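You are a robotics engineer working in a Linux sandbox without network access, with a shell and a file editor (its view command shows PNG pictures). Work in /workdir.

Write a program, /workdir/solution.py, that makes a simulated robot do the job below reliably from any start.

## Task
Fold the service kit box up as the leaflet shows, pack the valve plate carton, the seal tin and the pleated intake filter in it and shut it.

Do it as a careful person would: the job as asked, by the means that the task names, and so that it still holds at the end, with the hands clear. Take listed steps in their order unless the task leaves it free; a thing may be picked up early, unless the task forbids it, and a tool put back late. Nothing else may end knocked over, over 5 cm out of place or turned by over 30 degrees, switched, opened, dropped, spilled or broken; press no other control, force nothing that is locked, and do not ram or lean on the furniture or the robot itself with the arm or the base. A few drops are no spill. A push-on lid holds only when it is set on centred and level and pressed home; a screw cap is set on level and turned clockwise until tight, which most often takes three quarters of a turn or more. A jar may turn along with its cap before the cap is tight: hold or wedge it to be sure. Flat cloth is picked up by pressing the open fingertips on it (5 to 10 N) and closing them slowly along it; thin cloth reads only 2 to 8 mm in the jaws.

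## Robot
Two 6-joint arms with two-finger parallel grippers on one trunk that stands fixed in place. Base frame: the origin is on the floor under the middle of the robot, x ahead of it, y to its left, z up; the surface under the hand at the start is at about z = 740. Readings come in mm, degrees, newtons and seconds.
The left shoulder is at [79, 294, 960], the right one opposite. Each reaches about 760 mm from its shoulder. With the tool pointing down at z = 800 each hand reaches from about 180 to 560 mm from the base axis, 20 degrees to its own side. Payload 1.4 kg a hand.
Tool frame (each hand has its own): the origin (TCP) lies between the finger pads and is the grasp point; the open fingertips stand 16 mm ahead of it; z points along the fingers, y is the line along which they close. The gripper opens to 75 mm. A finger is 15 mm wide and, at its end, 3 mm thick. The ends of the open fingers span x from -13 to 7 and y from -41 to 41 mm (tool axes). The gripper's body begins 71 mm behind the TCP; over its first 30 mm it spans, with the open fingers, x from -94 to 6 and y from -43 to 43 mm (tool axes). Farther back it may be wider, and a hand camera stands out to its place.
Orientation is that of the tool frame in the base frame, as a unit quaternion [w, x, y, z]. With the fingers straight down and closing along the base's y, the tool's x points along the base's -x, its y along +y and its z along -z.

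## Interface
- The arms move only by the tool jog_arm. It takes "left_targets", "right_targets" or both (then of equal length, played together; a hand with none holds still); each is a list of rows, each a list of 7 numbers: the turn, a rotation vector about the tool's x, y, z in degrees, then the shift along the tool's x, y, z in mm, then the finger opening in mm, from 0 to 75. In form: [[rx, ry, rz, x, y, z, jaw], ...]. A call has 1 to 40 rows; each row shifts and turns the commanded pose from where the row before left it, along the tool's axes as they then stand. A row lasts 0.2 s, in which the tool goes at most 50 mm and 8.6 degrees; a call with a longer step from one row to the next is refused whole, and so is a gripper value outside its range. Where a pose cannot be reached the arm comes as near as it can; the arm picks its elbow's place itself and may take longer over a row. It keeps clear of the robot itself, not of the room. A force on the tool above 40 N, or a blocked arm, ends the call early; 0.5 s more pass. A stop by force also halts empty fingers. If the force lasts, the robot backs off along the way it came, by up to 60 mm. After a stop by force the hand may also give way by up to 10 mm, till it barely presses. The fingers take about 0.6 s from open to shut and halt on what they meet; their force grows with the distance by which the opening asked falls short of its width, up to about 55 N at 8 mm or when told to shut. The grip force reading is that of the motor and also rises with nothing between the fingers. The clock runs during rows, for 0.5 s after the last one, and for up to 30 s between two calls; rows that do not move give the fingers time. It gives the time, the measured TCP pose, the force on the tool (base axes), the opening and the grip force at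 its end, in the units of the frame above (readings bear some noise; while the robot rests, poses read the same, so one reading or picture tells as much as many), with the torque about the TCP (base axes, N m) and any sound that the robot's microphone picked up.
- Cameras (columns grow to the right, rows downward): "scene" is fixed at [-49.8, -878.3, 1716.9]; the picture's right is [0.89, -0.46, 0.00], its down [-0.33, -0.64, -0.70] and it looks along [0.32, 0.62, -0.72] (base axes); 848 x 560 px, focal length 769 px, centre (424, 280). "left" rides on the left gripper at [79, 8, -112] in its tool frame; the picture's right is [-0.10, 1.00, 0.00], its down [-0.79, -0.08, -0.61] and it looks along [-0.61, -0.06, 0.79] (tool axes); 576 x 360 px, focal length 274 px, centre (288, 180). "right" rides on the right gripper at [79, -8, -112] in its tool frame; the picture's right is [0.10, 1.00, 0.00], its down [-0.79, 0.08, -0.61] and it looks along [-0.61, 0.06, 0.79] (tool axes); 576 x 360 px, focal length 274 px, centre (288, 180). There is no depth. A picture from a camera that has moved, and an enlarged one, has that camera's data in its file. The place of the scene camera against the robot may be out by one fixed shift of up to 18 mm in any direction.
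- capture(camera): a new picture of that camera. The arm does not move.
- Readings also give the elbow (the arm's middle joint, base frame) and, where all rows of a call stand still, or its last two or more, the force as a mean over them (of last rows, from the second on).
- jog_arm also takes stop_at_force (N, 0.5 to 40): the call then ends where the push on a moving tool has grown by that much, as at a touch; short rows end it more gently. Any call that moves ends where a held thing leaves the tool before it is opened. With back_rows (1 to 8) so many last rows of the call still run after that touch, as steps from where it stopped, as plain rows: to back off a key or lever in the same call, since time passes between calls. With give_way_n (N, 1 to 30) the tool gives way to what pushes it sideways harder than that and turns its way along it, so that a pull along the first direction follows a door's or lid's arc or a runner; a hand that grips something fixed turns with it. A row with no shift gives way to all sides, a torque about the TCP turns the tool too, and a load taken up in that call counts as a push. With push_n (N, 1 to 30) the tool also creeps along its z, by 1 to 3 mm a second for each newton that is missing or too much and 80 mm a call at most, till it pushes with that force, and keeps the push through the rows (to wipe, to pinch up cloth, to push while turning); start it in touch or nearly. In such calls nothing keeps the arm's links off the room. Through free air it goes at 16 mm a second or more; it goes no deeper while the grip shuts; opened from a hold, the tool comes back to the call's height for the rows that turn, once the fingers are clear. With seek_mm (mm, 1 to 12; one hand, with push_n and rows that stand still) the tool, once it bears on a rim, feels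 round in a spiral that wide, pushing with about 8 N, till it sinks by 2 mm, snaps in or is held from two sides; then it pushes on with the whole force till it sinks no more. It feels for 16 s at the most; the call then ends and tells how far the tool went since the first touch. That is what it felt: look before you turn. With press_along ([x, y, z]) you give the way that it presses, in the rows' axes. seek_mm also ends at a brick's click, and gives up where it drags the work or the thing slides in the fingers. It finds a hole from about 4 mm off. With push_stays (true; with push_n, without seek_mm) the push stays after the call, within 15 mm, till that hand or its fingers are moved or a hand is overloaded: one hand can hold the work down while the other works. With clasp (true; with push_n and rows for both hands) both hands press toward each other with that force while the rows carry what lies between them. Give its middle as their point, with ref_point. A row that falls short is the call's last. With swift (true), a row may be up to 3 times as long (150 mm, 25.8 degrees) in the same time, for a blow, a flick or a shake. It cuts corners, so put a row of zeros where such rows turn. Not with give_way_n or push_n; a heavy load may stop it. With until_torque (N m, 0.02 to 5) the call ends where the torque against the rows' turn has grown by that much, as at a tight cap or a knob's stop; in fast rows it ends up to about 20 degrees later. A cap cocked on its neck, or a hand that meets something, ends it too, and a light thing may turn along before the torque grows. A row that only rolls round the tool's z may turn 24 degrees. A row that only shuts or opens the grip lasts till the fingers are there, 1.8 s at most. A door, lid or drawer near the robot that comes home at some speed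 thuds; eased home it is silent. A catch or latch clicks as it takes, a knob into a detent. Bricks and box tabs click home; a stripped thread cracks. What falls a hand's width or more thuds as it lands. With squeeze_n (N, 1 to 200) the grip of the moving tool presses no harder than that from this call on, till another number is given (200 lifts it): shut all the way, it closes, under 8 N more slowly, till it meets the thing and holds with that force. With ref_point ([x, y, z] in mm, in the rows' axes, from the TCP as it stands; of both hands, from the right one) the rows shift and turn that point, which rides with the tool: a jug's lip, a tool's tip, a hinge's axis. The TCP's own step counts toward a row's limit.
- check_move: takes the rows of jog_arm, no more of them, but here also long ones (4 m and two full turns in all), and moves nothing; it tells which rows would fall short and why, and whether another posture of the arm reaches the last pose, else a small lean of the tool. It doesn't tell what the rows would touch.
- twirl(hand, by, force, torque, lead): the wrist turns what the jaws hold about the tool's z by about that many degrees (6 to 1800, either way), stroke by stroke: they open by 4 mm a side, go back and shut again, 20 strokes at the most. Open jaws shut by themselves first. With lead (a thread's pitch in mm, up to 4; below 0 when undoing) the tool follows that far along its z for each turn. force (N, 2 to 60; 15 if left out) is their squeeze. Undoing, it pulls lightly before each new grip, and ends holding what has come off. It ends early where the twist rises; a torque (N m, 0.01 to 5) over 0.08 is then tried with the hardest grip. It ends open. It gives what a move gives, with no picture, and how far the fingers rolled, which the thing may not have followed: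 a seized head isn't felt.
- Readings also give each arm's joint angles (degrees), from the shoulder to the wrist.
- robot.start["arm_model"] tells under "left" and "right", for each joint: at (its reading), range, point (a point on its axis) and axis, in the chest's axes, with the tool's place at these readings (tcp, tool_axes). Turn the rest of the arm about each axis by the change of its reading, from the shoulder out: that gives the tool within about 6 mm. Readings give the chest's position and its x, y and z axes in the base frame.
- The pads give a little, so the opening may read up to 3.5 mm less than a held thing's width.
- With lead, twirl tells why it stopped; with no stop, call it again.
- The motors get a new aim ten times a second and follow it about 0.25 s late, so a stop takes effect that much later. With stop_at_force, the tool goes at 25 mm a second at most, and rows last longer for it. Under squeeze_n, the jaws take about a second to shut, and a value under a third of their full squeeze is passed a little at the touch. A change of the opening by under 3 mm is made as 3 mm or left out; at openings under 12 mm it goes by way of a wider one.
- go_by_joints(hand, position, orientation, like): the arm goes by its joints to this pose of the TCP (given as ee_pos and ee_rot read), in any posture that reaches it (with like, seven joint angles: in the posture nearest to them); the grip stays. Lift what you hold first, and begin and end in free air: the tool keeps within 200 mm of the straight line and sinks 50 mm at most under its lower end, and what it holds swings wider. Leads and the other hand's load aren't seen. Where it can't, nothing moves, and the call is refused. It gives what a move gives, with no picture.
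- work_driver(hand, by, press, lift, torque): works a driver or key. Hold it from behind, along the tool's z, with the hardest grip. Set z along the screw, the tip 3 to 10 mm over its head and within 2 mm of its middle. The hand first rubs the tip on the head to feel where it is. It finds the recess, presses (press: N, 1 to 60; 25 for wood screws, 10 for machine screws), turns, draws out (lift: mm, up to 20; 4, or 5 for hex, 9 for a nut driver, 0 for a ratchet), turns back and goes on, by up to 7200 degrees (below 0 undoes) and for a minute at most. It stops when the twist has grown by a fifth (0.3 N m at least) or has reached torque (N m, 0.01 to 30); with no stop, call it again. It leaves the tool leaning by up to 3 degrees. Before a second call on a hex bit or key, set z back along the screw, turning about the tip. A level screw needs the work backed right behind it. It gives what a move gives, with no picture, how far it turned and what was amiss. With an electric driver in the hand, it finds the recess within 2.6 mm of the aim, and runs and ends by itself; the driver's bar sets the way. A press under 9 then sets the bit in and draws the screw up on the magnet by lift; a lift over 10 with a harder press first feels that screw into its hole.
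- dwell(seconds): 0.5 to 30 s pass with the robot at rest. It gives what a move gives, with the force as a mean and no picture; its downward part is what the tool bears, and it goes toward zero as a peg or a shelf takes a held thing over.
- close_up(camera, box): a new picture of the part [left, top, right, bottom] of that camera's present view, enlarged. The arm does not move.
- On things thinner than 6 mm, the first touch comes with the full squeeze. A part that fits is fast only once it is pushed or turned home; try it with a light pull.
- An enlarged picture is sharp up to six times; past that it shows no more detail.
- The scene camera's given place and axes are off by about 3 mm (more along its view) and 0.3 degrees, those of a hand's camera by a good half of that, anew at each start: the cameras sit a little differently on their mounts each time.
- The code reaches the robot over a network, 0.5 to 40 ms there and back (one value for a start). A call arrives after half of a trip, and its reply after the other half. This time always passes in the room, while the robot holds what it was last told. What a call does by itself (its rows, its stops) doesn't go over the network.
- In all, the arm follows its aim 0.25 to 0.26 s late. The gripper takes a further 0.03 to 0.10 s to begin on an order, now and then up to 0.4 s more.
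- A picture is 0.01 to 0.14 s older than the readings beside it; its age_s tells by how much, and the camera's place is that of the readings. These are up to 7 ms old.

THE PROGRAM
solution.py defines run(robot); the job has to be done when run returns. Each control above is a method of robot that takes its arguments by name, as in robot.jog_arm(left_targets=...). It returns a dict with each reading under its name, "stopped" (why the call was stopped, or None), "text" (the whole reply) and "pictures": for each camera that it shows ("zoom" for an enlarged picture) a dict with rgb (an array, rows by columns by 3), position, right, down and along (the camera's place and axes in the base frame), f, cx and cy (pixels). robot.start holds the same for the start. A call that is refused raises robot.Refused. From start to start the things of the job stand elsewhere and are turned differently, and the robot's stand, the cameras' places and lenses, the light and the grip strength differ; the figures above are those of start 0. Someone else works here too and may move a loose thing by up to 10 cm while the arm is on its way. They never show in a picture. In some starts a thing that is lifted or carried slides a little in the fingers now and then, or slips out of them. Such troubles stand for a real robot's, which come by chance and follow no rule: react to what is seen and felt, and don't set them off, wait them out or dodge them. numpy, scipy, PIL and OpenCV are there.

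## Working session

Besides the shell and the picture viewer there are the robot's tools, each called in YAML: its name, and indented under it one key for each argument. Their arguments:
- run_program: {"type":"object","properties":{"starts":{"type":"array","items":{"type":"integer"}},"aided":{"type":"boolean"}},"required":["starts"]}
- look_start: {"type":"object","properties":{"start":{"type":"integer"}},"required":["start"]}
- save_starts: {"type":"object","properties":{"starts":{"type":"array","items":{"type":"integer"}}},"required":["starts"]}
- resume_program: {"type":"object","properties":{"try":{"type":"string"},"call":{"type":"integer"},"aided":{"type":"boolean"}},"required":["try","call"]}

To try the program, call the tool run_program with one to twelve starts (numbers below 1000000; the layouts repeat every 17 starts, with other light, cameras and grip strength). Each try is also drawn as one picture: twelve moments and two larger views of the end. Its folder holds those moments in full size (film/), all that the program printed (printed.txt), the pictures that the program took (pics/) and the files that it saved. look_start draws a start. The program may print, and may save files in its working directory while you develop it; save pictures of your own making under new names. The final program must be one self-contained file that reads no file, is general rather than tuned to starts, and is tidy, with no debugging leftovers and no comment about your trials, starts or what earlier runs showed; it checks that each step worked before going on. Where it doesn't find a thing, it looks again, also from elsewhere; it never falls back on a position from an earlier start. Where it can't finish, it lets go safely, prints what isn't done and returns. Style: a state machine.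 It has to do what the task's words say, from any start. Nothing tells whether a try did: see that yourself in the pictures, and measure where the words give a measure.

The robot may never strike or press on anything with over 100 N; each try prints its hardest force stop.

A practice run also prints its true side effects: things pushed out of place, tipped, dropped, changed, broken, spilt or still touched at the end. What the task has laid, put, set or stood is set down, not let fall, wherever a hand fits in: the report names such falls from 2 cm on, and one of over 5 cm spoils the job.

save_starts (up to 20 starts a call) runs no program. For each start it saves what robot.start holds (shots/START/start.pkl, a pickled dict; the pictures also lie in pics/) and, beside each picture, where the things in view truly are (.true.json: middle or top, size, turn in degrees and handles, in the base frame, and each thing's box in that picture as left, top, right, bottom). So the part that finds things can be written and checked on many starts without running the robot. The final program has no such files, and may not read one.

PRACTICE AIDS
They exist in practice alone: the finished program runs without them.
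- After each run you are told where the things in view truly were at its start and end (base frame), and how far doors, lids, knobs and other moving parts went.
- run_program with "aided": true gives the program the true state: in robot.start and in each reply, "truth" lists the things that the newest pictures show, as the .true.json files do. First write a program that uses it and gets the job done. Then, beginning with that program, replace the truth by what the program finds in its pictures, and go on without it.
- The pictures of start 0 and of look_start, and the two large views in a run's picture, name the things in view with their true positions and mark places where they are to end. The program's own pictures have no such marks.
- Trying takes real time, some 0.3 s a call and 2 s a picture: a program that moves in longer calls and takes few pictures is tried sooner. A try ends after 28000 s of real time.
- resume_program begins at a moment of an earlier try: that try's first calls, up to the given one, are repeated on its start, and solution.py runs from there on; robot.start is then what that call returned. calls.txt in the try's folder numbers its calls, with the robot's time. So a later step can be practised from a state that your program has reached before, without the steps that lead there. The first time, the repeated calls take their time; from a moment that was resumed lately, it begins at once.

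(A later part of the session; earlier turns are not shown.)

```bash
cd /workdir && sed -n 1,330p src/p5.py
```

```text
# ---------------------------------------------------------------- the job

class Job(Bench):
    """The state machine: each state does one step, and the next is chosen by what is then known."""

    # the room that folding takes, in the box's frame
    ROOM = both_halves([(100, -215), (150, -135), (150, 250), (70, 315)])
    SLOTS = {'carton': (33, 2), 'tin': (-36, 30), 'filter': (-36, -28)}  # x toward the robot
    FLAT = 8  # a panel under this angle leaves no room for a fingertip
    # kind: where along its crease, the hand's lean, tilt and opening, bend so far, enough at rest
    FOLDS = {'side': (42, 15, 6, 75, 128, 73), 'wing': (212, 24, 6, 36, 165, 92),
             'flap': (0, 0, 18, 36, 90, 45)}

    def __init__(self, robot):
        super().__init__(robot)
        self.seated = False
        self.put_back = None  # sets down what a hand has lifted

    def next_state(self):
        """The next step and its arguments, or None when all is done."""
        if not self.surveyed:
            return self.survey,
        angle = self.belief.angles
        locked = angle['front'] > 80 and angle['inner'] > 70
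        if locked and self.seated and angle['back'] > 17:
            for name in ITEMS:
                if name not in self.packed:
                    return (self.pack, name) if name in self.items else (self.survey,)
            return None if angle['back'] > 82 and angle['lid'] > 84 else (self.shut,)
        for name, place in self.items.items():
            if self.clearance(name, place) < 0:
                return self.move_aside, name
        low = [name for name in ('side+', 'side-') if angle[name] < self.FOLDS['side'][-1]]
        if len(low) < 2 and not self.at_home(bool(low) or locked and self.seated):
            return self.drag, *self.easiest_drag({'side+', 'side-'} - set(low))
        if low:
            name, hand = self.easiest_side(low)
            return self.pry if angle[name] < self.FLAT else self.fold, name, hand
        for end, enough in (('back', 82), ('front', 70)):
            for sign in (-self.near, self.near):
                if angle[signed(f'{end} ear', sign)] < enough:
                    return self.turn_ear, end, sign
        if not locked:
            if angle['front'] > 30:
                return self.roll,
            if angle['top'] + angle['inner'] > 35:
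                return self.raise_front,
            return self.curl if angle['front'] > 10 else self.rock,
        if not self.seated:
            return self.seat,
        names = signed('wing', self.near), signed('wing', -self.near), 'flap'
        for name in names:
            if angle[name] < self.FLAT:
                return self.pry, name, self.rear
        for name in names:
            if angle[name] < self.FOLDS[name[:4]][-1]:
                return self.fold, name, self.rear
        return self.tip,

    def run(self):
        tries = collections.Counter()
        while state := self.next_state():
            step, *arguments = state
            tries[state] += 1
            if tries[state] > 7:
                print('Not done: no success with', step.__name__, *arguments, '-', self.left_to_do())
                break
            try:
                step(*arguments)
            except Trouble as trouble:
                print(step.__name__, *arguments, 'failed:', trouble)
                self.recover()
        self.withdraw()

    def left_to_do(self):
        loose = [name for name in ITEMS if name not in self.packed]
        return 'the box is not shut' + (f'; not packed: {", ".join(loose)}' if loose else '')

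    def withdraw(self):
        """Set down what is held, let go and take both hands away."""
        put_back, self.put_back = self.put_back, None
        with contextlib.suppress(Trouble):
            if put_back:
                put_back()
        for hand, arm in list(self.arms.items()) * 2:
            with contextlib.suppress(Trouble):
                if self.doing[hand] is None:
                    self.go(hand, arm.way(jaw=min(75, arm.gap + 12)), rest=2, squeeze_n=200)
                self.park(hand)

    def recover(self):
        self.withdraw()
        self.belief.disturb(10, 4)
        with contextlib.suppress(Trouble):
            self.survey()

    # ------------------------------------------------------------ the items

    def clearance(self, name, place):
        """How far an item there is from the room that the box takes, now and on its way home."""
        corners = [apply(on_table(*box), at_height(self.ROOM, 0)) for box in (self.belief.place, self.home)]
        room = cv2.convexHull(np.vstack(corners)[:, :2].astype('f4'))
        outline = apply(on_table(*place), at_height(ITEMS[name][0], 0))
        return -max(cv2.pointPolygonTest(room, (x, y), True) for x, y, _ in outline)

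    def item_way(self, frame, lean, z, jaw, push=0, back=0):
        """The hand at an item whose frame has x toward the camera and y between the fingers."""
        return self.way([2 + back, 0, z], (lean, 0), (1, 0), (0, 0, -push), jaw, frame=frame)

    def easiest_grasp(self, name, place, hand, leans=(15, 25)):
        """The ease, frame and lean of the best grasp of an item at that place."""
        others = [other[:2] for key, other in self.items.items() if key != name]
        grasps = []
        for yaw in range(0, 360, 180 if name == 'carton' else 20):
            frame = on_table(*place[:2], place[2] + yaw)
            fingers = apply(frame, [(-8, 43, 0), (-8, -43, 0)])[:, :2]
            room = min([norm(finger - other) - 35 for finger in fingers for other in others] + [25])
            for lean in leans:
                ease = self.arms[hand].ease(*[self.item_way(frame, lean, z, 75) for z in (4, 70)])
                grasps.append((min(ease, room) - lean / 2, frame, lean))
        return max(grasps, key=lambda grasp: grasp[0])

    def pick(self, name):
        """Take an item off the table. Returns the hand and its lean."""
        hand = 'left' if self.items[name][1] > 0 else 'right'
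        self.park(opposite(hand))
        _, frame, lean = self.easiest_grasp(name, self.items[name], hand)
        for z in (80, 45, 45, 45):
            self.fly(hand, self.item_way(frame, lean, z, 75, back=(z - 25) * sin(lean)))
            picture = self.rig.picture(hand)
            self.belief.update(picture)
            seen = [place for place, _ in picture.sightings(name) if norm(place[:2] - frame[:2, 3]) < 150]
            require(seen, f'the {name} is not where it was')
            self.items[name], moved = seen[0], norm(seen[0][:2] - frame[:2, 3])
            yaw = slope(frame[1, 0], frame[0, 0])
            turned = wrap(2 * (seen[0][2] - yaw)) / 2 * (name == 'carton')
            frame = on_table(*seen[0][:2], yaw + turned)
            if moved > 25 or abs(turned) > 15:
                _, frame, lean = self.easiest_grasp(name, seen[0], hand)
            elif z < 80 and moved < 10:
                break
        self.go(hand, self.item_way(frame, lean, 32, 75), rest=2)
        self.rig.settle(hand)
        self.go(hand, self.item_way(frame, lean, 4, 75), speed=10, rest=1)
        gap = self.rig.grip(hand, 0, 15)
        require(abs(gap - ITEMS[name][2] + 2) < 6, f'the fingers missed the {name}')
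        self.put_back = lambda: self.set_down(name, hand, frame, lean, 0)
        return hand, lean

    def set_down(self, name, hand, frame, lean, floor):
        """Carry the item to its frame, lower it onto the floor there and let go."""
        arm, width = self.arms[hand], ITEMS[name][2]
        require(arm.gap > width - 8, f'the {name} has slipped out')
        self.fly(hand, self.item_way(frame, lean, 62 if floor else 25, 0), speed=28)
        self.rig.settle(hand)
        self.go(hand, self.item_way(frame, lean, floor + 12, 0), speed=9)
        self.go(hand, self.item_way(frame, lean, floor + 2, 0, 3), speed=4, rest=1)
        require(arm.gap > width - 8, f'the {name} has slipped out')
        require(arm.spot[2] < TABLE + floor + 14, f'the {name} rests on something')
        self.put_back, jaw = None, arm.gap + 11
        self.rig.grip(hand, jaw)
        self.go(hand, self.item_way(frame, lean, 30, jaw), self.item_way(frame, lean, 75, jaw), speed=15)
        self.go(hand, self.item_way(frame, lean, 90, 75), rest=2)

    def free_places(self, name):
        """Places on the bare mat that are clear of the box's room and of the other items."""
        bare = cv2.morphologyEx(self.bare.astype('u1'), cv2.MORPH_CLOSE, np.ones((9, 9)))
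        margin = 10 * cv2.distanceTransform(np.pad(bare, 1), cv2.DIST_L2, 3)[1:-1, 1:-1]
        others = [other[:2] for key, other in self.items.items() if key != name]
        for x, y, _ in self.GRID[::2, ::2][margin[::2, ::2] >= 55]:
            place = np.array([x, y, 0])
            if self.clearance(name, place) > 18 and all(norm(other - (x, y)) > 90 for other in others):
                yield place

    def move_aside(self, name):
        """Move an item out of the room that the folding takes."""
        hand, lean = self.pick(name)
        places = sorted(self.free_places(name), key=lambda p: norm(p[:2] - self.items[name][:2]))
        for place in places[:60]:
            ease, frame, _ = self.easiest_grasp(name, place, hand, [lean])
            if ease + lean / 2 > 12:
                self.set_down(name, hand, frame, lean, 0)
                self.items[name] = place
                return
        raise Trouble(f'there is no free place for the {name}')

    def pack(self, name):
        hand = 'left' if self.items[name][1] > 0 else 'right'
        x, y = self.SLOTS[name]
        slot = pose(turn([0, 0, 90 * self.own_side(hand)]), [self.near * x, y, 0])
        hand, lean = self.pick(name)
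        self.hover(hand, self.item_way(self.belief.box @ slot, lean, 75, 0))
        self.set_down(name, hand, self.belief.box @ slot, lean, CARD)
        self.packed.add(name)
        del self.items[name]
        self.look(hand)

    # ------------------------------------------------------------ sides, wings and flap

    def station(self, name, hand, leaning=True):
        along, lean = self.FOLDS[name[:4]][:2]
        return Station(self, hand, name, along * self.own_side(hand), lean * leaning)

    def hold_for(self, name, hand):
        if 'side' in name:
            return 8 * self.near, -32 * self.own_side(hand), 26
        return (25 * self.near, 14, 24) if name == 'front' else (0, 152, 34)

    def easiest_side(self, names):
        def ease(name, hand):
            flat, leaning = self.station(name, hand, False), self.station(name, hand)
            ways = [flat.way(-20, z, tilt, -1, 75) for z, tilt in ((3, 4), (25, 4), (3, -30))]
            ways += [leaning.way(r, z, 6, 1, 75) for r, z in ((60, 5), (60, 65), (-20, 27))]
            holding = self.holding_way(opposite(hand), self.hold_for(name, hand), 3)
            return min(self.arms[hand].ease(*ways), self.arms[opposite(hand)].ease(holding), 10)

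        return max(itertools.product(names, (self.rear, self.front)), key=lambda pair: ease(*pair))

    def pry(self, name, hand):
        """Pinch between a panel's edge and the card behind its crease, and tip the edge up."""
        station, arm = self.station(name, hand, False), self.arms[hand]
        if 'wing' in name:
            station.origin[1] = 200
        width, r = station.width, station.width + 6 - 75
        self.approach(hand, station.way(r, 25, 4, -1, 75))
        if self.belief.angles[name] >= self.FLAT:
            return
        self.go(hand, station.way(r, 9, 4, -1, 75), rest=2)
        self.rig.settle(hand)
        self.go(hand, *[station.way(r, 3, 4, -1, 75, (0, -f)) for f in (0, 5)], speed=3, rest=1)
        self.go(hand, station.way(r, 3, 4, -1, 75, (0, -12)))
        self.go(hand, station.way(r, 3, 3.5, -1, 75, (-4, -20)))
        self.belief.doubt({name: (0, 45)})
        self.rig.grip(hand, 0, 11)
        lifted = 0
        for angle in range(0, 36, 5):
            if arm.gap < width - 4:
                break
            lifted, out, up = angle, width * cos(angle), width * sin(angle)
            r = min(0, out - math.sqrt(arm.gap ** 2 - up ** 2))
            self.go(hand, station.way(r, 3, -slope(up - 3, out - r), -1, 0, (-4, -25), arm.gap),
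                    squeeze_n=14)
        self.rig.wait(1)
        self.belief.expect({name: max(0, 0.6 * (lifted - 12))}, 6)
        self.belief.disturb(1.5, 0.7)
        self.go(hand, station.way(r - 5, 25, -6, -1, 75), squeeze_n=200)

    def fold(self, name, hand):
        """Bend a raised panel over till it stays up."""
        _, lean, tilt, jaw, stop, enough = self.FOLDS[name[:4]]
        station = self.station(name, hand)

        def way(r, z, push=(0, 0)):
            return station.way(r, z, tilt, 1, jaw, push)

        self.approach(hand, way(station.width + 5, 68), self.hold_for(name, hand))
        for _ in range(2):
            angle = self.belief.angles[name]
            if not self.FLAT <= angle < enough:
                return
            self.stroke(name, hand, way, station.width, 3.5 + lean / 8, 70 if angle < 28 else stop)
            self.look(hand)

    def stroke(self, name, hand, way, width, low, stop):
        """Lead a panel along its arc with one pad, never far ahead of where the pad has got to."""
        arm, first = self.arms[hand], min(self.belief.angles[name], 80)
        low = max(low, width * (sin(first) - 0.3))
        top = low + width * (1 - sin(first)) - 1.5

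        def arc(angle, gain=1.0, reached=180):
            facing = min(angle, reached + 8)
            wound = np.interp(angle, [first, first / 0.65 + 5], [0.1, 1])
            moment = gain * wound * np.interp(angle, [90, 140], [190, 125])
            across = moment / np.interp(angle, [70, 92], [width, top])
            inward = np.interp(facing, [20, 45, 65, 85, 110, 130], [5, 3.5, 2, 0, 0, 1.5])
            inward *= 1 if first < 28 else wound
            push = turn([0, 0, facing])[:2, :2] @ [-inward, across]
            if angle < 90:
                return way(width * cos(angle), low + width * (sin(angle) - sin(first)), push)
            return way(top * cos(angle) + 1.5, top * sin(angle) + 1.5 + max(0, angle - 140) / 8, push)

        edge = width * cos(first)
        self.go(hand, way(edge + 12, 62), way(edge + 12, low + 16), way(edge + 8, low), rest=2)
        self.rig.settle(hand)
        self.belief.doubt({name: (0, 120)})
        self.go(hand, way(edge, low), arc(first), speed=4)
        angles = np.arange(first, 182, 3)
        path, reached, gain = np.array([arc(angle).spot for angle in angles]), first, 1
        for _ in range(14):
            self.go(hand, *[arc(min(reached + ahead, stop + 10, 180), gain, reached)
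                            for ahead in (10, 20)], speed=6)
            was, reached = reached, angles[np.linalg.norm(path - arm.spot, axis=1).argmin()]
            gain = min(1.8, gain + 0.2) if reached < was + 8 else max(1, gain - 0.2)
            if reached >= stop or reached > stop - 16 and gain > 1.3:
                break
        self.rig.wait(3 if reached > 100 else 1)
        rest = max(first, 0.65 * reached - 8 * (reached < 100))
        self.belief.expect({name: rest}, 8)
        out = width * cos(rest) + 12
        self.go(hand, arm.way().raised(4), way(out, top + 3), way(out, 70), speed=15, rest=2)

    # ------------------------------------------------------------ moving the box

    @property
    def home(self):
        """The place where the hands best reach what is still to be folded."""
        far_side = self.belief.angles[signed('side', -self.near)]
        return np.array([366 if far_side < 45 else 386, -25 * self.near, 90 + 90 * self.near])

    def at_home(self, exactly):
        x, y, yaw = self.belief.place - self.home
        return abs(x) < (12 if exactly else 40) and abs(y) < (25 if exactly else 35) and abs(wrap(yaw)) < 8

    def wall_way(self, name, hand, z, jaw):
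        return Station(self, hand, name, 35 * self.own_side(hand), 15).way(4, z, 5, 0, jaw)

    def easiest_drag(self, names):
        def ease(name, hand):
            way = self.wall_way(name, hand, 27, 50)
            there = way.moved(on_table(*self.home) @ inverse(self.belief.box))
            return self.arms[hand].ease(way, way.raised(50), there)

        return max(itertools.product(sorted(names), HANDS), key=lambda pair: ease(*pair))

    def drag(self, name, hand):
        """Take the box by a standing side and slide it home."""
        self.approach(hand, self.wall_way(name, hand, 75, 50))
        self.go(hand, self.wall_way(name, hand, 27, 50), rest=1)
```

```bash
cd /workdir && sed -n 330,600p src/p5.py
```

```text
        self.go(hand, self.wall_way(name, hand, 27, 50), rest=1)
        require(0.5 < self.rig.grip(hand, 0, 30) < 8, 'the fingers missed the side')
        self.belief.disturb(6, 3, self.home)
        self.go(hand, self.arms[hand].way().raised(4), self.wall_way(name, hand, 31, 0),
                self.wall_way(name, hand, 27, 0), speed=15, swing=4, rest=2)
        self.rig.grip(hand, 50)
        self.go(hand, self.wall_way(name, hand, 80, 50), rest=2)
        self.look(hand)

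    # ------------------------------------------------------------ ears and front wall

    def turn_ear(self, end, sign):
        """Take a standing ear from above and turn it in about its crease."""
        name, side = signed(f'{end} ear', sign), signed('side', sign)
        hand, hold, stop, toward = ((self.rear, (24 * self.near, -30, 33), 155, 1) if end == 'back'
                                    else (self.front, (0, 150, 15), 138, -1))
        near, now = sign == self.near, self.belief.angles[name]
        first = now  # the wrist may not reach round to the ear as it stands

        def way(angle, z=31, jaw=0, wall=88):
            spot = apply(panel_frames({side: wall, name: angle})[name],
                         [sign * (85 + min(z, 45)), toward * (104 if near else 112), CARD / 2])
            camera = toward * panel_frames({side: wall, name: max(angle, first)})[name][:2, 1]
            lean, camera = (-12 * camera, -camera) if near else ((0, 0), camera)
            return self.way([*spot[:2], z], lean, camera, jaw=jaw)

        while first < now + 40 and self.arms[hand].ease(way(now)) < 3:
            first += 5
        self.approach(hand, way(now, 65, 44, self.belief.angles[side]), hold)
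        wall, now = min(88, self.belief.angles[side] + 4), self.belief.angles[name]
        self.go(hand, way(now, 31, 44, wall), speed=15, rest=1)
        self.go(hand, way((now + max(now, first)) / 2, 31, 25, wall + 2))
        self.belief.doubt({name: (0, 100)})
        require(0.5 < self.rig.grip(hand, 0, 25) < 9, 'the fingers missed the ear')
        self.go(hand, *map(way, np.linspace(max(now, first), stop, 9)), swing=8, rest=2)
        self.rig.wait(4)
        require(self.arms[hand].gap > 0.5, 'the ear has slipped out')
        rest = 0.62 * (stop - 10)
        self.belief.expect({name: rest}, 2, sure=True)
        self.go(hand, *map(way, np.linspace(stop, rest + 3, 4)[1:]), *[way(rest + 3, 31, 30, wall)] * 3,
                way(rest + 3, 70, 30, wall), swing=8, speed=20, squeeze_n=200)

    def rock(self):
        """Tip the box up by a front ear, so that the table bends the front wall's crease."""
        hand, sign = self.front, self.near

        def way(seat, tip=0, z=34, jaw=0, push=0):
            """seat presses the side upright and the ear's foot on the bottom."""
            motion = (about([0, -71.6, 0], [tip, 0, 0]) @ about([sign * 86.5, 0, 1.5], [0, -sign * seat, 0])
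                      @ about([sign * 88, -68, 0], [0, 0, -0.3 * sign * seat]))
            tool = self.way([sign * 47, -72, z], frame=self.belief.box @ motion).tool
            return Way(tool, push=(0, 0, -push), jaw=jaw)

        self.approach(hand, way(0, z=74, jaw=40))
        self.go(hand, way(0, jaw=40), speed=15, rest=1)
        require(0.5 < self.rig.grip(hand, 0, 30) < 9, 'the fingers missed the ear')
        self.go(hand, way(14), way(14, push=8), swing=4, rest=1)
        self.belief.doubt({'front': (0, 45)})
        self.belief.disturb(4, 2)
        self.put_back = lambda: self.go(hand, way(14), speed=15, swing=4)
        for tip in (10, 20, 30, 38):
            self.go(hand, way(14, tip, push=8), speed=15, swing=3)
        self.rig.wait(3)
        self.belief.expect({'front': 16}, 6)
        self.go(hand, *[way(14, tip, push=8) for tip in (30, 23, 15, 8, 0)], way(14), way(4),
                speed=20, swing=5, rest=1)
        self.put_back = None
        self.rig.grip(hand, 40)
        self.go(hand, way(4, z=84, jaw=40), rest=2)
        self.look(hand)

    def curl(self):
        """With the strip on top of the front wall held flat, bend the inner wall up."""
        hand = self.front

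        def way(y, z, push=(0, 0)):
            return self.way([-10 * self.near, y, z], (0, -48), push=(0, *push), jaw=0)

        self.approach(hand, way(-202, 45))
        if self.belief.angles['front'] <= 10:
            return
        self.go(hand, way(-187, 10), way(-164, 10), speed=12, rest=2)
        self.hold(self.rear, (19 * self.near, -121, 22), 14)
        self.belief.doubt({'front': (0, 30), 'inner': (0, 80)})
        self.go(hand, way(-160, 13, (2, 3)), way(-152, 19, (4, 3.5)), way(-143, 25, (5, 2.5)),
                way(-132, 29, (5.5, 1)), speed=5)
        for y, z in ((-122, 29), (-116, 28), (-115, 28)):
            self.rig.track(hand, way(y, z), 10)
        self.rig.wait(3)
        self.belief.expect({'front': 12, 'top': 4, 'inner': 58}, 4)
        self.go(hand, way(-147, 31), way(-172, 25), speed=15)

    def raise_front(self):
        """Get a fingertip under the front wall and push it upright, so that it stays half way."""
        hand = self.front

        def way(y, z, push=(0, 0), lean=36):
            return self.way([8 * self.near, y, z], (0, -lean), push=(0, *push), jaw=75, finger=(0, -1))

        self.approach(hand, way(-172, 70), self.hold_for('front', hand))
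        if self.belief.angles['top'] + self.belief.angles['inner'] <= 35:
            return
        self.go(hand, way(-172, 22), way(-141, 4), speed=15, rest=2)
        self.rig.settle(hand)
        self.belief.doubt({'front': (0, 60)})
        self.go(hand, way(-128, 4), way(-125, 4, (2, 1.5)), way(-121, 12, (3, 3)),
                way(-112, 24, (3, 2)), speed=5)
        for y, z, lean in ((-100, 32, 36), (-89, 36, 38), (-82, 37, 40), (-79, 38, 42)):
            self.rig.track(hand, way(y, z, lean=lean))
        self.rig.wait(1)
        self.belief.expect({'front': 43}, 5)
        self.go(hand, way(-90, 38, lean=42), way(-130, 50, lean=42), speed=12)

    def roll(self):
        """One fingertip turns the inner wall down over the ears, the other backs the front wall."""
        hand, arm = self.front, self.arms[self.front]

        def way(tip, other, push=(0, 0)):
            run, rise = np.subtract(tip, other)
            return self.way([8 * self.near, *tip], (0, -slope(rise, run)), push=(0, *push),
                            jaw=math.hypot(run, rise), finger=(0, 1))

        def middle(y, z, jaw, push=0):
            return self.way([8 * self.near, y, z], (0, -3), push=(0, 0, -push), jaw=jaw)

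        self.approach(hand, way((-105, 112), (-165, 67)), self.hold_for('front', hand))
        if self.belief.angles['front'] <= 30:
            return
        self.go(hand, way((-122, 100), (-161, 61)), way((-116, 70), (-155, 31)), speed=15, rest=2)
        self.rig.settle(hand)
        self.belief.doubt({'front': (30, 90), 'top': (0, 60), 'inner': (30, 90)})
        self.go(hand, way((-100, 70), (-139, 31), (1, 0)), way((-72, 72), (-111, 33), (2, -0.5)), speed=6)
        self.go(hand, way((-54, 67), (-89, 37), (1.5, -3)), speed=6)
        self.go(hand, way((-49, 57), (-84, 39), (0.5, -6)), speed=5)
        for push in range(7, 20, 3):
            self.go(hand, way((-48, 44), (-81, 34), (0, -push)), speed=5, rest=1, squeeze_n=20)
            if arm.spot[2] < TABLE + 46:
                break
        self.go(hand, way((-49, 32), (-78, 28), (0, -8)), speed=5)
        self.go(hand, middle(-62, 23, 27, 7), middle(-61, 7, 27, 8), speed=4, rest=1)
        require(arm.spot[2] < TABLE + 18, 'the inner wall does not go down')
        self.go(hand, middle(-63, 7, 27))
        self.rig.grip(hand, 0, 30)
        self.rig.grip(hand, 0)
        self.go(hand, middle(-69, 8, 0), rest=2)
        require(5 < arm.gap < 12, 'the tabs are not in their slots')
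        self.rig.grip(hand, 36)
        self.go(hand, middle(-69, 90, 36))
        walls = 'front', 'top', 'inner', 'side+', 'side-', 'front ear+', 'front ear-'
        self.belief.expect(dict.fromkeys(walls, 90), 2, sure=True)
        self.seated = False

    def seat(self):
        """Press on the double wall, so that its tabs click home."""
        def way(z, push=0):
            return self.way([0, -67, z], camera=(0, -1), push=(0, 0, -push), jaw=0)

        self.approach(self.front, way(80))
        self.go(self.front, way(60), rest=2)
        self.go(self.front, way(52), way(52, 14), speed=5, rest=2)
        require(abs(self.arms[self.front].spot[2] - TABLE - 54) < 12, 'the finger missed the wall')
        self.go(self.front, way(52), way(85))
        self.seated = True

    # ------------------------------------------------------------ back wall and lid

    def tip(self):
        """Tip the box over backward by its double wall, so that the table bends the back wall up."""
        hand = self.rear

        def way(angle, load=1.0):
            box, down = self.belief.box, load * np.interp(angle, [0, 50], [4, 9])
            tool = self.way([0, -68, 25], frame=box @ about([0, 71.6, 1.5], [-angle, 0, 0])).tool
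            return Way(tool, apply(inverse(tool) @ box, [0, 71.6 + 200 / down, 0]),
                       box[:3, :3] @ [0, 0.3 * down, -down])

        self.approach(hand, self.way([0, -68, 75], jaw=50))
        self.go(hand, self.way([0, -68, 25], jaw=50), speed=15, rest=1)
        require(6 < self.rig.grip(hand, 0, 30) < 13, 'the fingers missed the double wall')
        self.rig.grip(hand, 0)
        self.belief.doubt({'back': (0, 50)})
        self.belief.disturb(4, 2)
        self.put_back = lambda: self.go(hand, self.way([0, -68, 25]), speed=15, swing=4)
        for angle in (10, 25, 40, 55, 72):
            self.go(hand, way(angle), speed=15, swing=5)
        self.rig.wait(4)
        self.belief.expect({'back': 28, 'lid': 1}, 4)
        self.go(hand, *[way(angle, 0.4) for angle in (58, 43, 29, 14, 0)], speed=18, rest=1)
        self.go(hand, self.way([0, -68, 25]))
        self.put_back = None
        self.rig.grip(hand, 50)
        self.go(hand, self.way([0, -68, 90], jaw=50), rest=2)
        self.look(hand)

    def behind(self, y, z, lean, push):
        """The open rear hand, its lower fingertip behind the back wall and its upper over the lid."""
        return self.way([0, y, z], (0, lean), push=(0, *push), jaw=58, finger=(0, 1))

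    def shut(self):
        self.raise_back()
        self.tuck()
        self.park(self.rear)
        self.rig.wait(3)
        self.belief.expect({'back': 88, 'lid': 91, 'flap': 88, 'wing+': 92, 'wing-': 92}, 3)
        self.belief.disturb(8, 2)
        self.go(self.front, self.upright(300, 130 * self.near, 200), rest=2)
        self.look(self.front)

    def raise_back(self):
        """One hand pins the double wall; the other raises the back wall and leans the lid in."""
        def pin(y, z, push=(0, 0)):
            return self.way([0, y, z], (0, -42), push=(0, *push), jaw=0)

        self.approach(self.front, pin(-87, 85))
        self.go(self.front, pin(-66, 66), speed=20, rest=2)
        self.rig.settle(self.front)
        self.go(self.front, pin(-66, 53), pin(-66, 53, (0, -6)), speed=4, rest=1)
        self.go(self.front, pin(-66, 53, (3, -18)))
        require(self.arms[self.front].spot[2] > TABLE + 45, 'the finger slid off the double wall')
        self.hover(self.rear, self.behind(290, 110, 56, (0, 0)))
        self.go(self.rear, self.behind(290, 20, 56, (0, 0)), speed=30, rest=1)
        self.belief.doubt({'back': (20, 92), 'lid': (0, 96)})
        path = (233, 20, 0), (193, 57, -1), (148, 46, -1), (108, 40, -3), (70, 38, -6)
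        self.go(self.rear, *[self.behind(y, z, 56, (push, -1)) for y, z, push in path], speed=10)
        self.go(self.rear, self.behind(70, 37, 50, (-6, -3)), self.behind(71, 37, 46, (-3, -4)),
                speed=10, swing=3)
        self.go(self.front, pin(-66, 53), pin(-86, 68), pin(-126, 103), speed=15)

    def tuck(self):
        """One finger leads the lid down while the other turns the flap in behind the double wall."""
        front, rear = self.front, self.rear

        def way(y, z, lean, push=(0, 0)):
            return self.way([8 * self.near, y, z], (0, -lean), push=(0, *push), jaw=45, finger=(0, -1))

        def back(lean, push):
            return self.behind(71, 37, lean, (-push, -4))

        flap = panel_frames({'back': 90, 'lid': 63, 'flap': self.belief.angles['flap']})['flap']
        y, z = apply(flap, [0, 280, 0])[1:] + [-8, 1]
        lean = math.degrees(math.asin(np.clip((65.5 - 0.51 * y - z) / 45, -0.5, 0.7)))
        self.go(front, way(-150, 165, 20), way(y, 165, lean), way(y, 135, lean))
        self.go(front, way(y, z, lean), speed=12, rest=2)
        self.rig.settle(front)
        self.belief.doubt({'flap': (10, 100)})
        self.rig.move({front: [way(y + 8, z - 1, lean, (1, 0)), way(-60, z - 4, 14, (2.5, 0)),
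                               way(-53, 91, 15, (3.3, 0))],
                       rear: [back(46, 3), back(46, 5)]}, speed=5, rest=1)
        self.rig.track(front, way(-53, 91, 15), 4.5, tries=2, tolerance=3)
        push = self.arms[front].push @ self.belief.box[:3, 1]
        self.rig.move({front: [way(-54, 73, 14, (push, -1)), way(-55, 60, 10, (push, -2))],
                       rear: [back(42, 5), back(37, 5)]}, speed=6, rest=1)
        tucked = self.arms[front].spot[2] < TABLE + 72
        if tucked:
            self.rig.move({front: [way(-65, 61, 10, (1, -2)), way(-79, 62, 10, (0, -2))],
                           rear: [back(37, 3), back(37, 2)]}, speed=5)
            self.go(front, way(-77, 57, 3, (0, -4)), way(-75, 51, 1, (0, -8)), speed=5, rest=2)
            self.go(rear, self.behind(71, 37, 37, (0, 0)), self.behind(131, 67, 37, (0, 0)))
            self.go(front, way(-75, 51, 1), way(-90, 140, 1))
        else:
            self.go(front, way(-70, 90, 15), way(-150, 165, 20), speed=12)
            self.go(rear, self.behind(71, 37, 46, (0, 0)), self.behind(200, 60, 56, (0, 0)), speed=12)
        self.belief.expect({'back': 75, 'lid': 65}, 10)
        require(tucked, 'the flap has caught on the double wall')


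def run(robot):
    Job(robot).run()
```

```bash
cd /workdir && cat src/p3.py
```

```text
# ---------------------------------------------------------------- motion

def opposite(hand):
    return HANDS[1 - HANDS.index(hand)]


class Way:
    """A way point: the tool's pose, the point of it that works, its push and the jaws' opening."""

    def __init__(self, tool, point=TIP, push=(0, 0, 0), jaw=None):
        self.tool, self.jaw = tool, jaw
        self.point, self.push = np.array(point, float), np.array(push, float)

    @property
    def spot(self):
        return apply(self.tool, self.point)

    def moved(self, motion):
        return Way(motion @ self.tool, self.point, self.push, self.jaw)

    def raised(self, height):
        return self.moved(pose(np.eye(3), [0, 0, height]))


class Arm:
    """One soft arm: what it reads, what it was told and what it takes to get it somewhere."""

    STIFFNESS = np.array([80, 80, 80, 10, 10, 10])  # N m per radian
    GIVE = 0.6  # mm per N that the readings run ahead of a loaded fingertip
    WRIST = np.array([-44, 0, -170])
    BULK = np.array([(*WRIST, 60), (79, 0, -112, 30), (-44, 75, -86, 15), (-44, -75, -86, 15)])

    def __init__(self, start, hand):
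        self.hand, self.chain = hand, Chain(start, hand)
        self.read(start)
        self.told(self.reading, 75)
        self.halt()
        self.last_seen, self.errors, self.point = self.joints, np.zeros(6), TIP
        self.mount = self.lens = inverse(self.reading) @ Picture(hand, start['pictures'][hand]).read
        self.sense = np.zeros(6)  # which way each joint moved last
        self.friction = np.array([[0.25, 1.3, 0.3, 0.4, 0.55, 0.6], [0.25, 1.2, 1.1, 0.4, 0.55, 0.6]])

    def read(self, reply):
        w, x, y, z = reply[f'{self.hand}_ee_rot']
        self.reading = pose(Rotation.from_quat([x, y, z, w]).as_matrix(), reply[f'{self.hand}_ee_pos'])
        joints = np.array(reply[f'{self.hand}_joint angles'])[Chain.MOVING]
        self.joints, self.gap = self.chain.solve(self.reading, joints)[0], reply[f'{self.hand}_finger_gap']

    def told(self, tool, jaw):
        self.command, self.jaw = tool, jaw
        self.sent = self.chain.solve(tool, self.joints)[0]

    def halt(self):
        self.wanted, self.push = self.joints, np.zeros(3)

    def tool(self, joints):
        return self.chain.forward(joints + self.errors)

    def way(self, push=(0, 0, 0), jaw=None):
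        """The way point that the arm is aiming at, with another push or opening."""
        return Way(self.tool(self.wanted), self.point, push, jaw)

    @property
    def spot(self):
        """Where the working point truly is."""
        return apply(self.tool(self.joints), self.point) - self.GIVE * self.push

    def solve(self, tool, near=None):
        if near is None:
            x, y, _ = tool[:3, 3] - self.chain.points[0]
            near = np.array([slope(y, x), 35, 75, 60, 90, 0])
        return self.chain.solve(tool, near, self.errors)

    def reach(self, tool, near=None):
        joints, miss = self.solve(tool, near)
        require(miss < 8, f'the {self.hand} hand cannot reach {tool[:3, 3].round()}')
        return joints

    def ease(self, *ways):
        """The least room, roughly in degrees, to a joint's limit, full stretch or the stand."""
        room = [25]
        for way in ways:
            joints, miss = self.solve(way.tool)
            x, y, z = apply(way.tool, self.BULK[:, :3]).T
            clear = np.linalg.norm(np.maximum([x - 158, abs(y) - 436, abs(z - 848) - 23], 0), axis=0)
            room += [*(joints - self.chain.low - miss), *(self.chain.high - joints - miss),
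                     joints[2] - 25 - miss, *(clear - self.BULK[:, 3]) / 2]
        return min(room)

    def jacobian(self, joints, point):
        tool, jacobian = self.chain.links(joints + self.errors)
        return jacobian[:3] + np.cross(jacobian[3:].T, tool[:3, :3] @ point).T

    def order(self, joints, point, push):
        """The command that brings the joints there against their friction, and exerts the push."""
        self.sense = np.clip(self.sense + 5 * (joints - self.wanted), -1, 1)
        self.wanted, self.point, self.push = joints, point, push
        load = np.degrees(push @ self.jacobian(joints, point) / 1000 / self.STIFFNESS)
        drag = (self.friction[0] * (self.sense + 1) + self.friction[1] * (self.sense - 1)) / 2
        return self.chain.forward(np.clip(joints + load + drag, self.chain.low + 0.5,
                                          self.chain.high - 0.5))

    def learn_friction(self, before):
        """After a free move: how far each joint that moved has stayed behind its command."""
        lag, went = self.sent - self.joints, self.joints - before
        for i, most in enumerate([1.2, 2.2, 2.2, 1.2, 1.2, 1.2]):
            if abs(went[i]) > 0.3 and self.sense[i] == np.sign(went[i]) and abs(lag[i]) < most:
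                side = int(went[i] < 0)
                self.friction[side, i] += 0.4 * (lag[i] * self.sense[i] - self.friction[side, i])


class Rig:
    """Moves both arms through way points."""

    def __init__(self, robot):
        self.robot = robot
        self.arms = {hand: Arm(robot.start, hand) for hand in HANDS}

    def call(self, name, **arguments):
        try:
            reply = getattr(self.robot, name)(**arguments)
        except self.robot.Refused as refusal:
            raise Trouble(str(refusal))
        if 'left_ee_pos' in reply:
            for arm in self.arms.values():
                arm.read(reply)
        return reply

    def picture(self, hand):
        return Picture(hand, self.call('capture', camera=hand)['pictures'][hand])

    def wait(self, seconds):
        self.call('dwell', seconds=seconds)

    def move(self, plan, speed=25, swing=6, rest=0, **options):
        """Go through each hand's way points, by at most speed mm and swing degrees a row."""
        arms = {hand: self.arms[hand] for hand in plan}
        last = {hand: arm.way(arm.push, arm.jaw) for hand, arm in arms.items()}
        joints, path = {hand: arm.wanted for hand, arm in arms.items()}, []
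        for i in range(max(map(len, plan.values()))):
            ways = {hand: copy.copy(ways[min(i, len(ways) - 1)]) for hand, ways in plan.items()}
            count = 1
            for hand, way in ways.items():
                way.jaw = last[hand].jaw if way.jaw is None else way.jaw
                count = max(count, norm((way.tool - last[hand].tool)[:3, 3]) / speed,
                            norm(turn_between(last[hand].tool, way.tool)) / swing,
                            norm(way.push - last[hand].push) / 5)
            for t in np.linspace(0, 1, math.ceil(count - 1e-6) + 1)[1:]:
                path.append({})
                for hand, way in ways.items():
                    was = last[hand]
                    joints[hand] = arms[hand].reach(blend(was.tool, way.tool, t), joints[hand])
                    jaw = was.jaw + t * (way.jaw - was.jaw) if was.jaw and way.jaw else way.jaw
                    path[-1][hand] = joints[hand], way.point, was.push + t * (way.push - was.push), jaw
            last = ways
        goals = [{hand: (arms[hand].order(*aim), jaw) for hand, (*aim, jaw) in step.items()}
                 for step in path]
        self.play(goals + goals[-1:] * rest, rest > 1, **options)

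    def grip(self, hand, jaw, squeeze=200):
        self.play([{hand: (self.arms[hand].command, jaw)}], squeeze_n=squeeze)
        return self.arms[hand].gap

    def settle(self, hand):
        """Nudge the joints that friction holds short of their aims."""
        arm = self.arms[hand]
        for _ in range(3):
            if norm(arm.spot - arm.way().spot) < 1.5:
                return
            error = arm.wanted - arm.joints
            sense, off = np.sign(error), abs(error) > [0.08, 0.08, 0.08, 0.15, 0.15, 0.4]
            friction = np.where(error > 0, *arm.friction)
            stuck = (arm.sent - arm.joints) * sense > friction - 0.2
            aims = np.where(stuck, arm.sent + np.clip(error, -1, 1), arm.wanted + sense * friction)
            arm.sense = np.where(off, sense, arm.sense)
            self.play([{hand: (arm.chain.forward(np.where(off, aims, arm.sent)), arm.jaw)}] * 2, True)

    def track(self, hand, way, most=12, tries=1, tolerance=2):
        """Go to a way point under an unknown load: what the tool falls short by adds to its push."""
        arm = self.arms[hand]
        for i in range(tries):
            miss, jacobian = arm.way().spot - arm.spot, arm.jacobian(arm.wanted, arm.point)
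            if i and norm(miss) < tolerance:
                return
            push = arm.push + 0.7 * np.linalg.solve(jacobian / arm.STIFFNESS @ jacobian.T / 1000, miss)
            push *= min(1, most / (norm(push) + 1e-6))
            self.move({hand: [Way(way.tool, way.point, push, way.jaw)]}, speed=6, swing=5)

    def rows(self, goals):
        """The goals, with more in between where a step would be too long for one row."""
        rows, last = [], {hand: (self.arms[hand].command, None) for hand in goals[0]}
        for goal in goals:
            count = max(max(norm((tool - last[hand][0])[:3, 3]) / 49,
                            norm(turn_between(last[hand][0], tool)) / 8.5, 1)
                        for hand, (tool, _) in goal.items())
            rows += [{hand: (blend(last[hand][0], tool, t), jaw) for hand, (tool, jaw) in goal.items()}
                     for t in np.linspace(0, 1, math.ceil(count) + 1)[1:]]
            last = goal
        return rows

    def jog(self, rows, **options):
        """One call of jog_arm. Returns how many rows were done, and why the next one was not."""
        for hand in rows[0]:
            tools = [self.arms[hand].command] + [row[hand][0] for row in rows]
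            options[f'{hand}_targets'] = [
                np.r_[turn_between(a, b), (inverse(a) @ b)[:3, 3], np.clip(row[hand][1], 0, 75)].tolist()
                for a, b, row in zip(tools, tools[1:], rows)]
        reply = self.call('jog_arm', **options)
        short = re.search(r'\w+ hand out of reach.*', reply['text'])
        stop = reply['stopped'] or short and short[0]
        at = re.search(r'row (\d+)', stop or '')
        row = min(int(at[1]), len(rows)) if at else len(rows)
        for hand, (tool, jaw) in rows[row - 1].items():
            arm = self.arms[hand]
            reset = reply['stopped'] or f'{hand} hand out of reach' in reply['text']
            arm.told(arm.reading if reset else tool, jaw)
        return row - bool(stop), stop

    def play(self, goals, learn=False, **options):
        """Command the goals, each {hand: (pose, opening)}, and go on after harmless stops."""
        before, stops = {hand: self.arms[hand].joints for hand in goals[0]}, 0
        while goals:
            rows = self.rows(goals)
            done, stop = self.jog(rows[:40], **options)
            goals, stops = rows[done:], stops + bool(stop)
            if stop and (stops > 3 or not self.remedy(stop, list(before))):
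                for hand in before:
                    self.arms[hand].halt()
                raise Trouble(stop)
        for hand, joints in before.items():
            if learn and not self.arms[hand].push.any():
                self.arms[hand].learn_friction(joints)

    def remedy(self, stop, hands):
        """Whether the rows can go on: open fingers only brushed the box, or room has been made."""
        if 'held thing left' in stop:
            return self.arms[re.search('left|right', stop)[0]].jaw > 20
        if 'other arm' not in stop or len(hands) > 1:
            return False
        arm, other = self.arms[hands[0]], self.arms[opposite(hands[0])]
        away = apply(other.reading, Arm.WRIST) - apply(arm.reading, Arm.WRIST)
        way, lean = other.way(other.push), 6 * unit(np.cross([0, 0, 1], away))
        self.move({other.hand: [way.moved(about(way.spot, lean))]}, swing=3)
        return True
```

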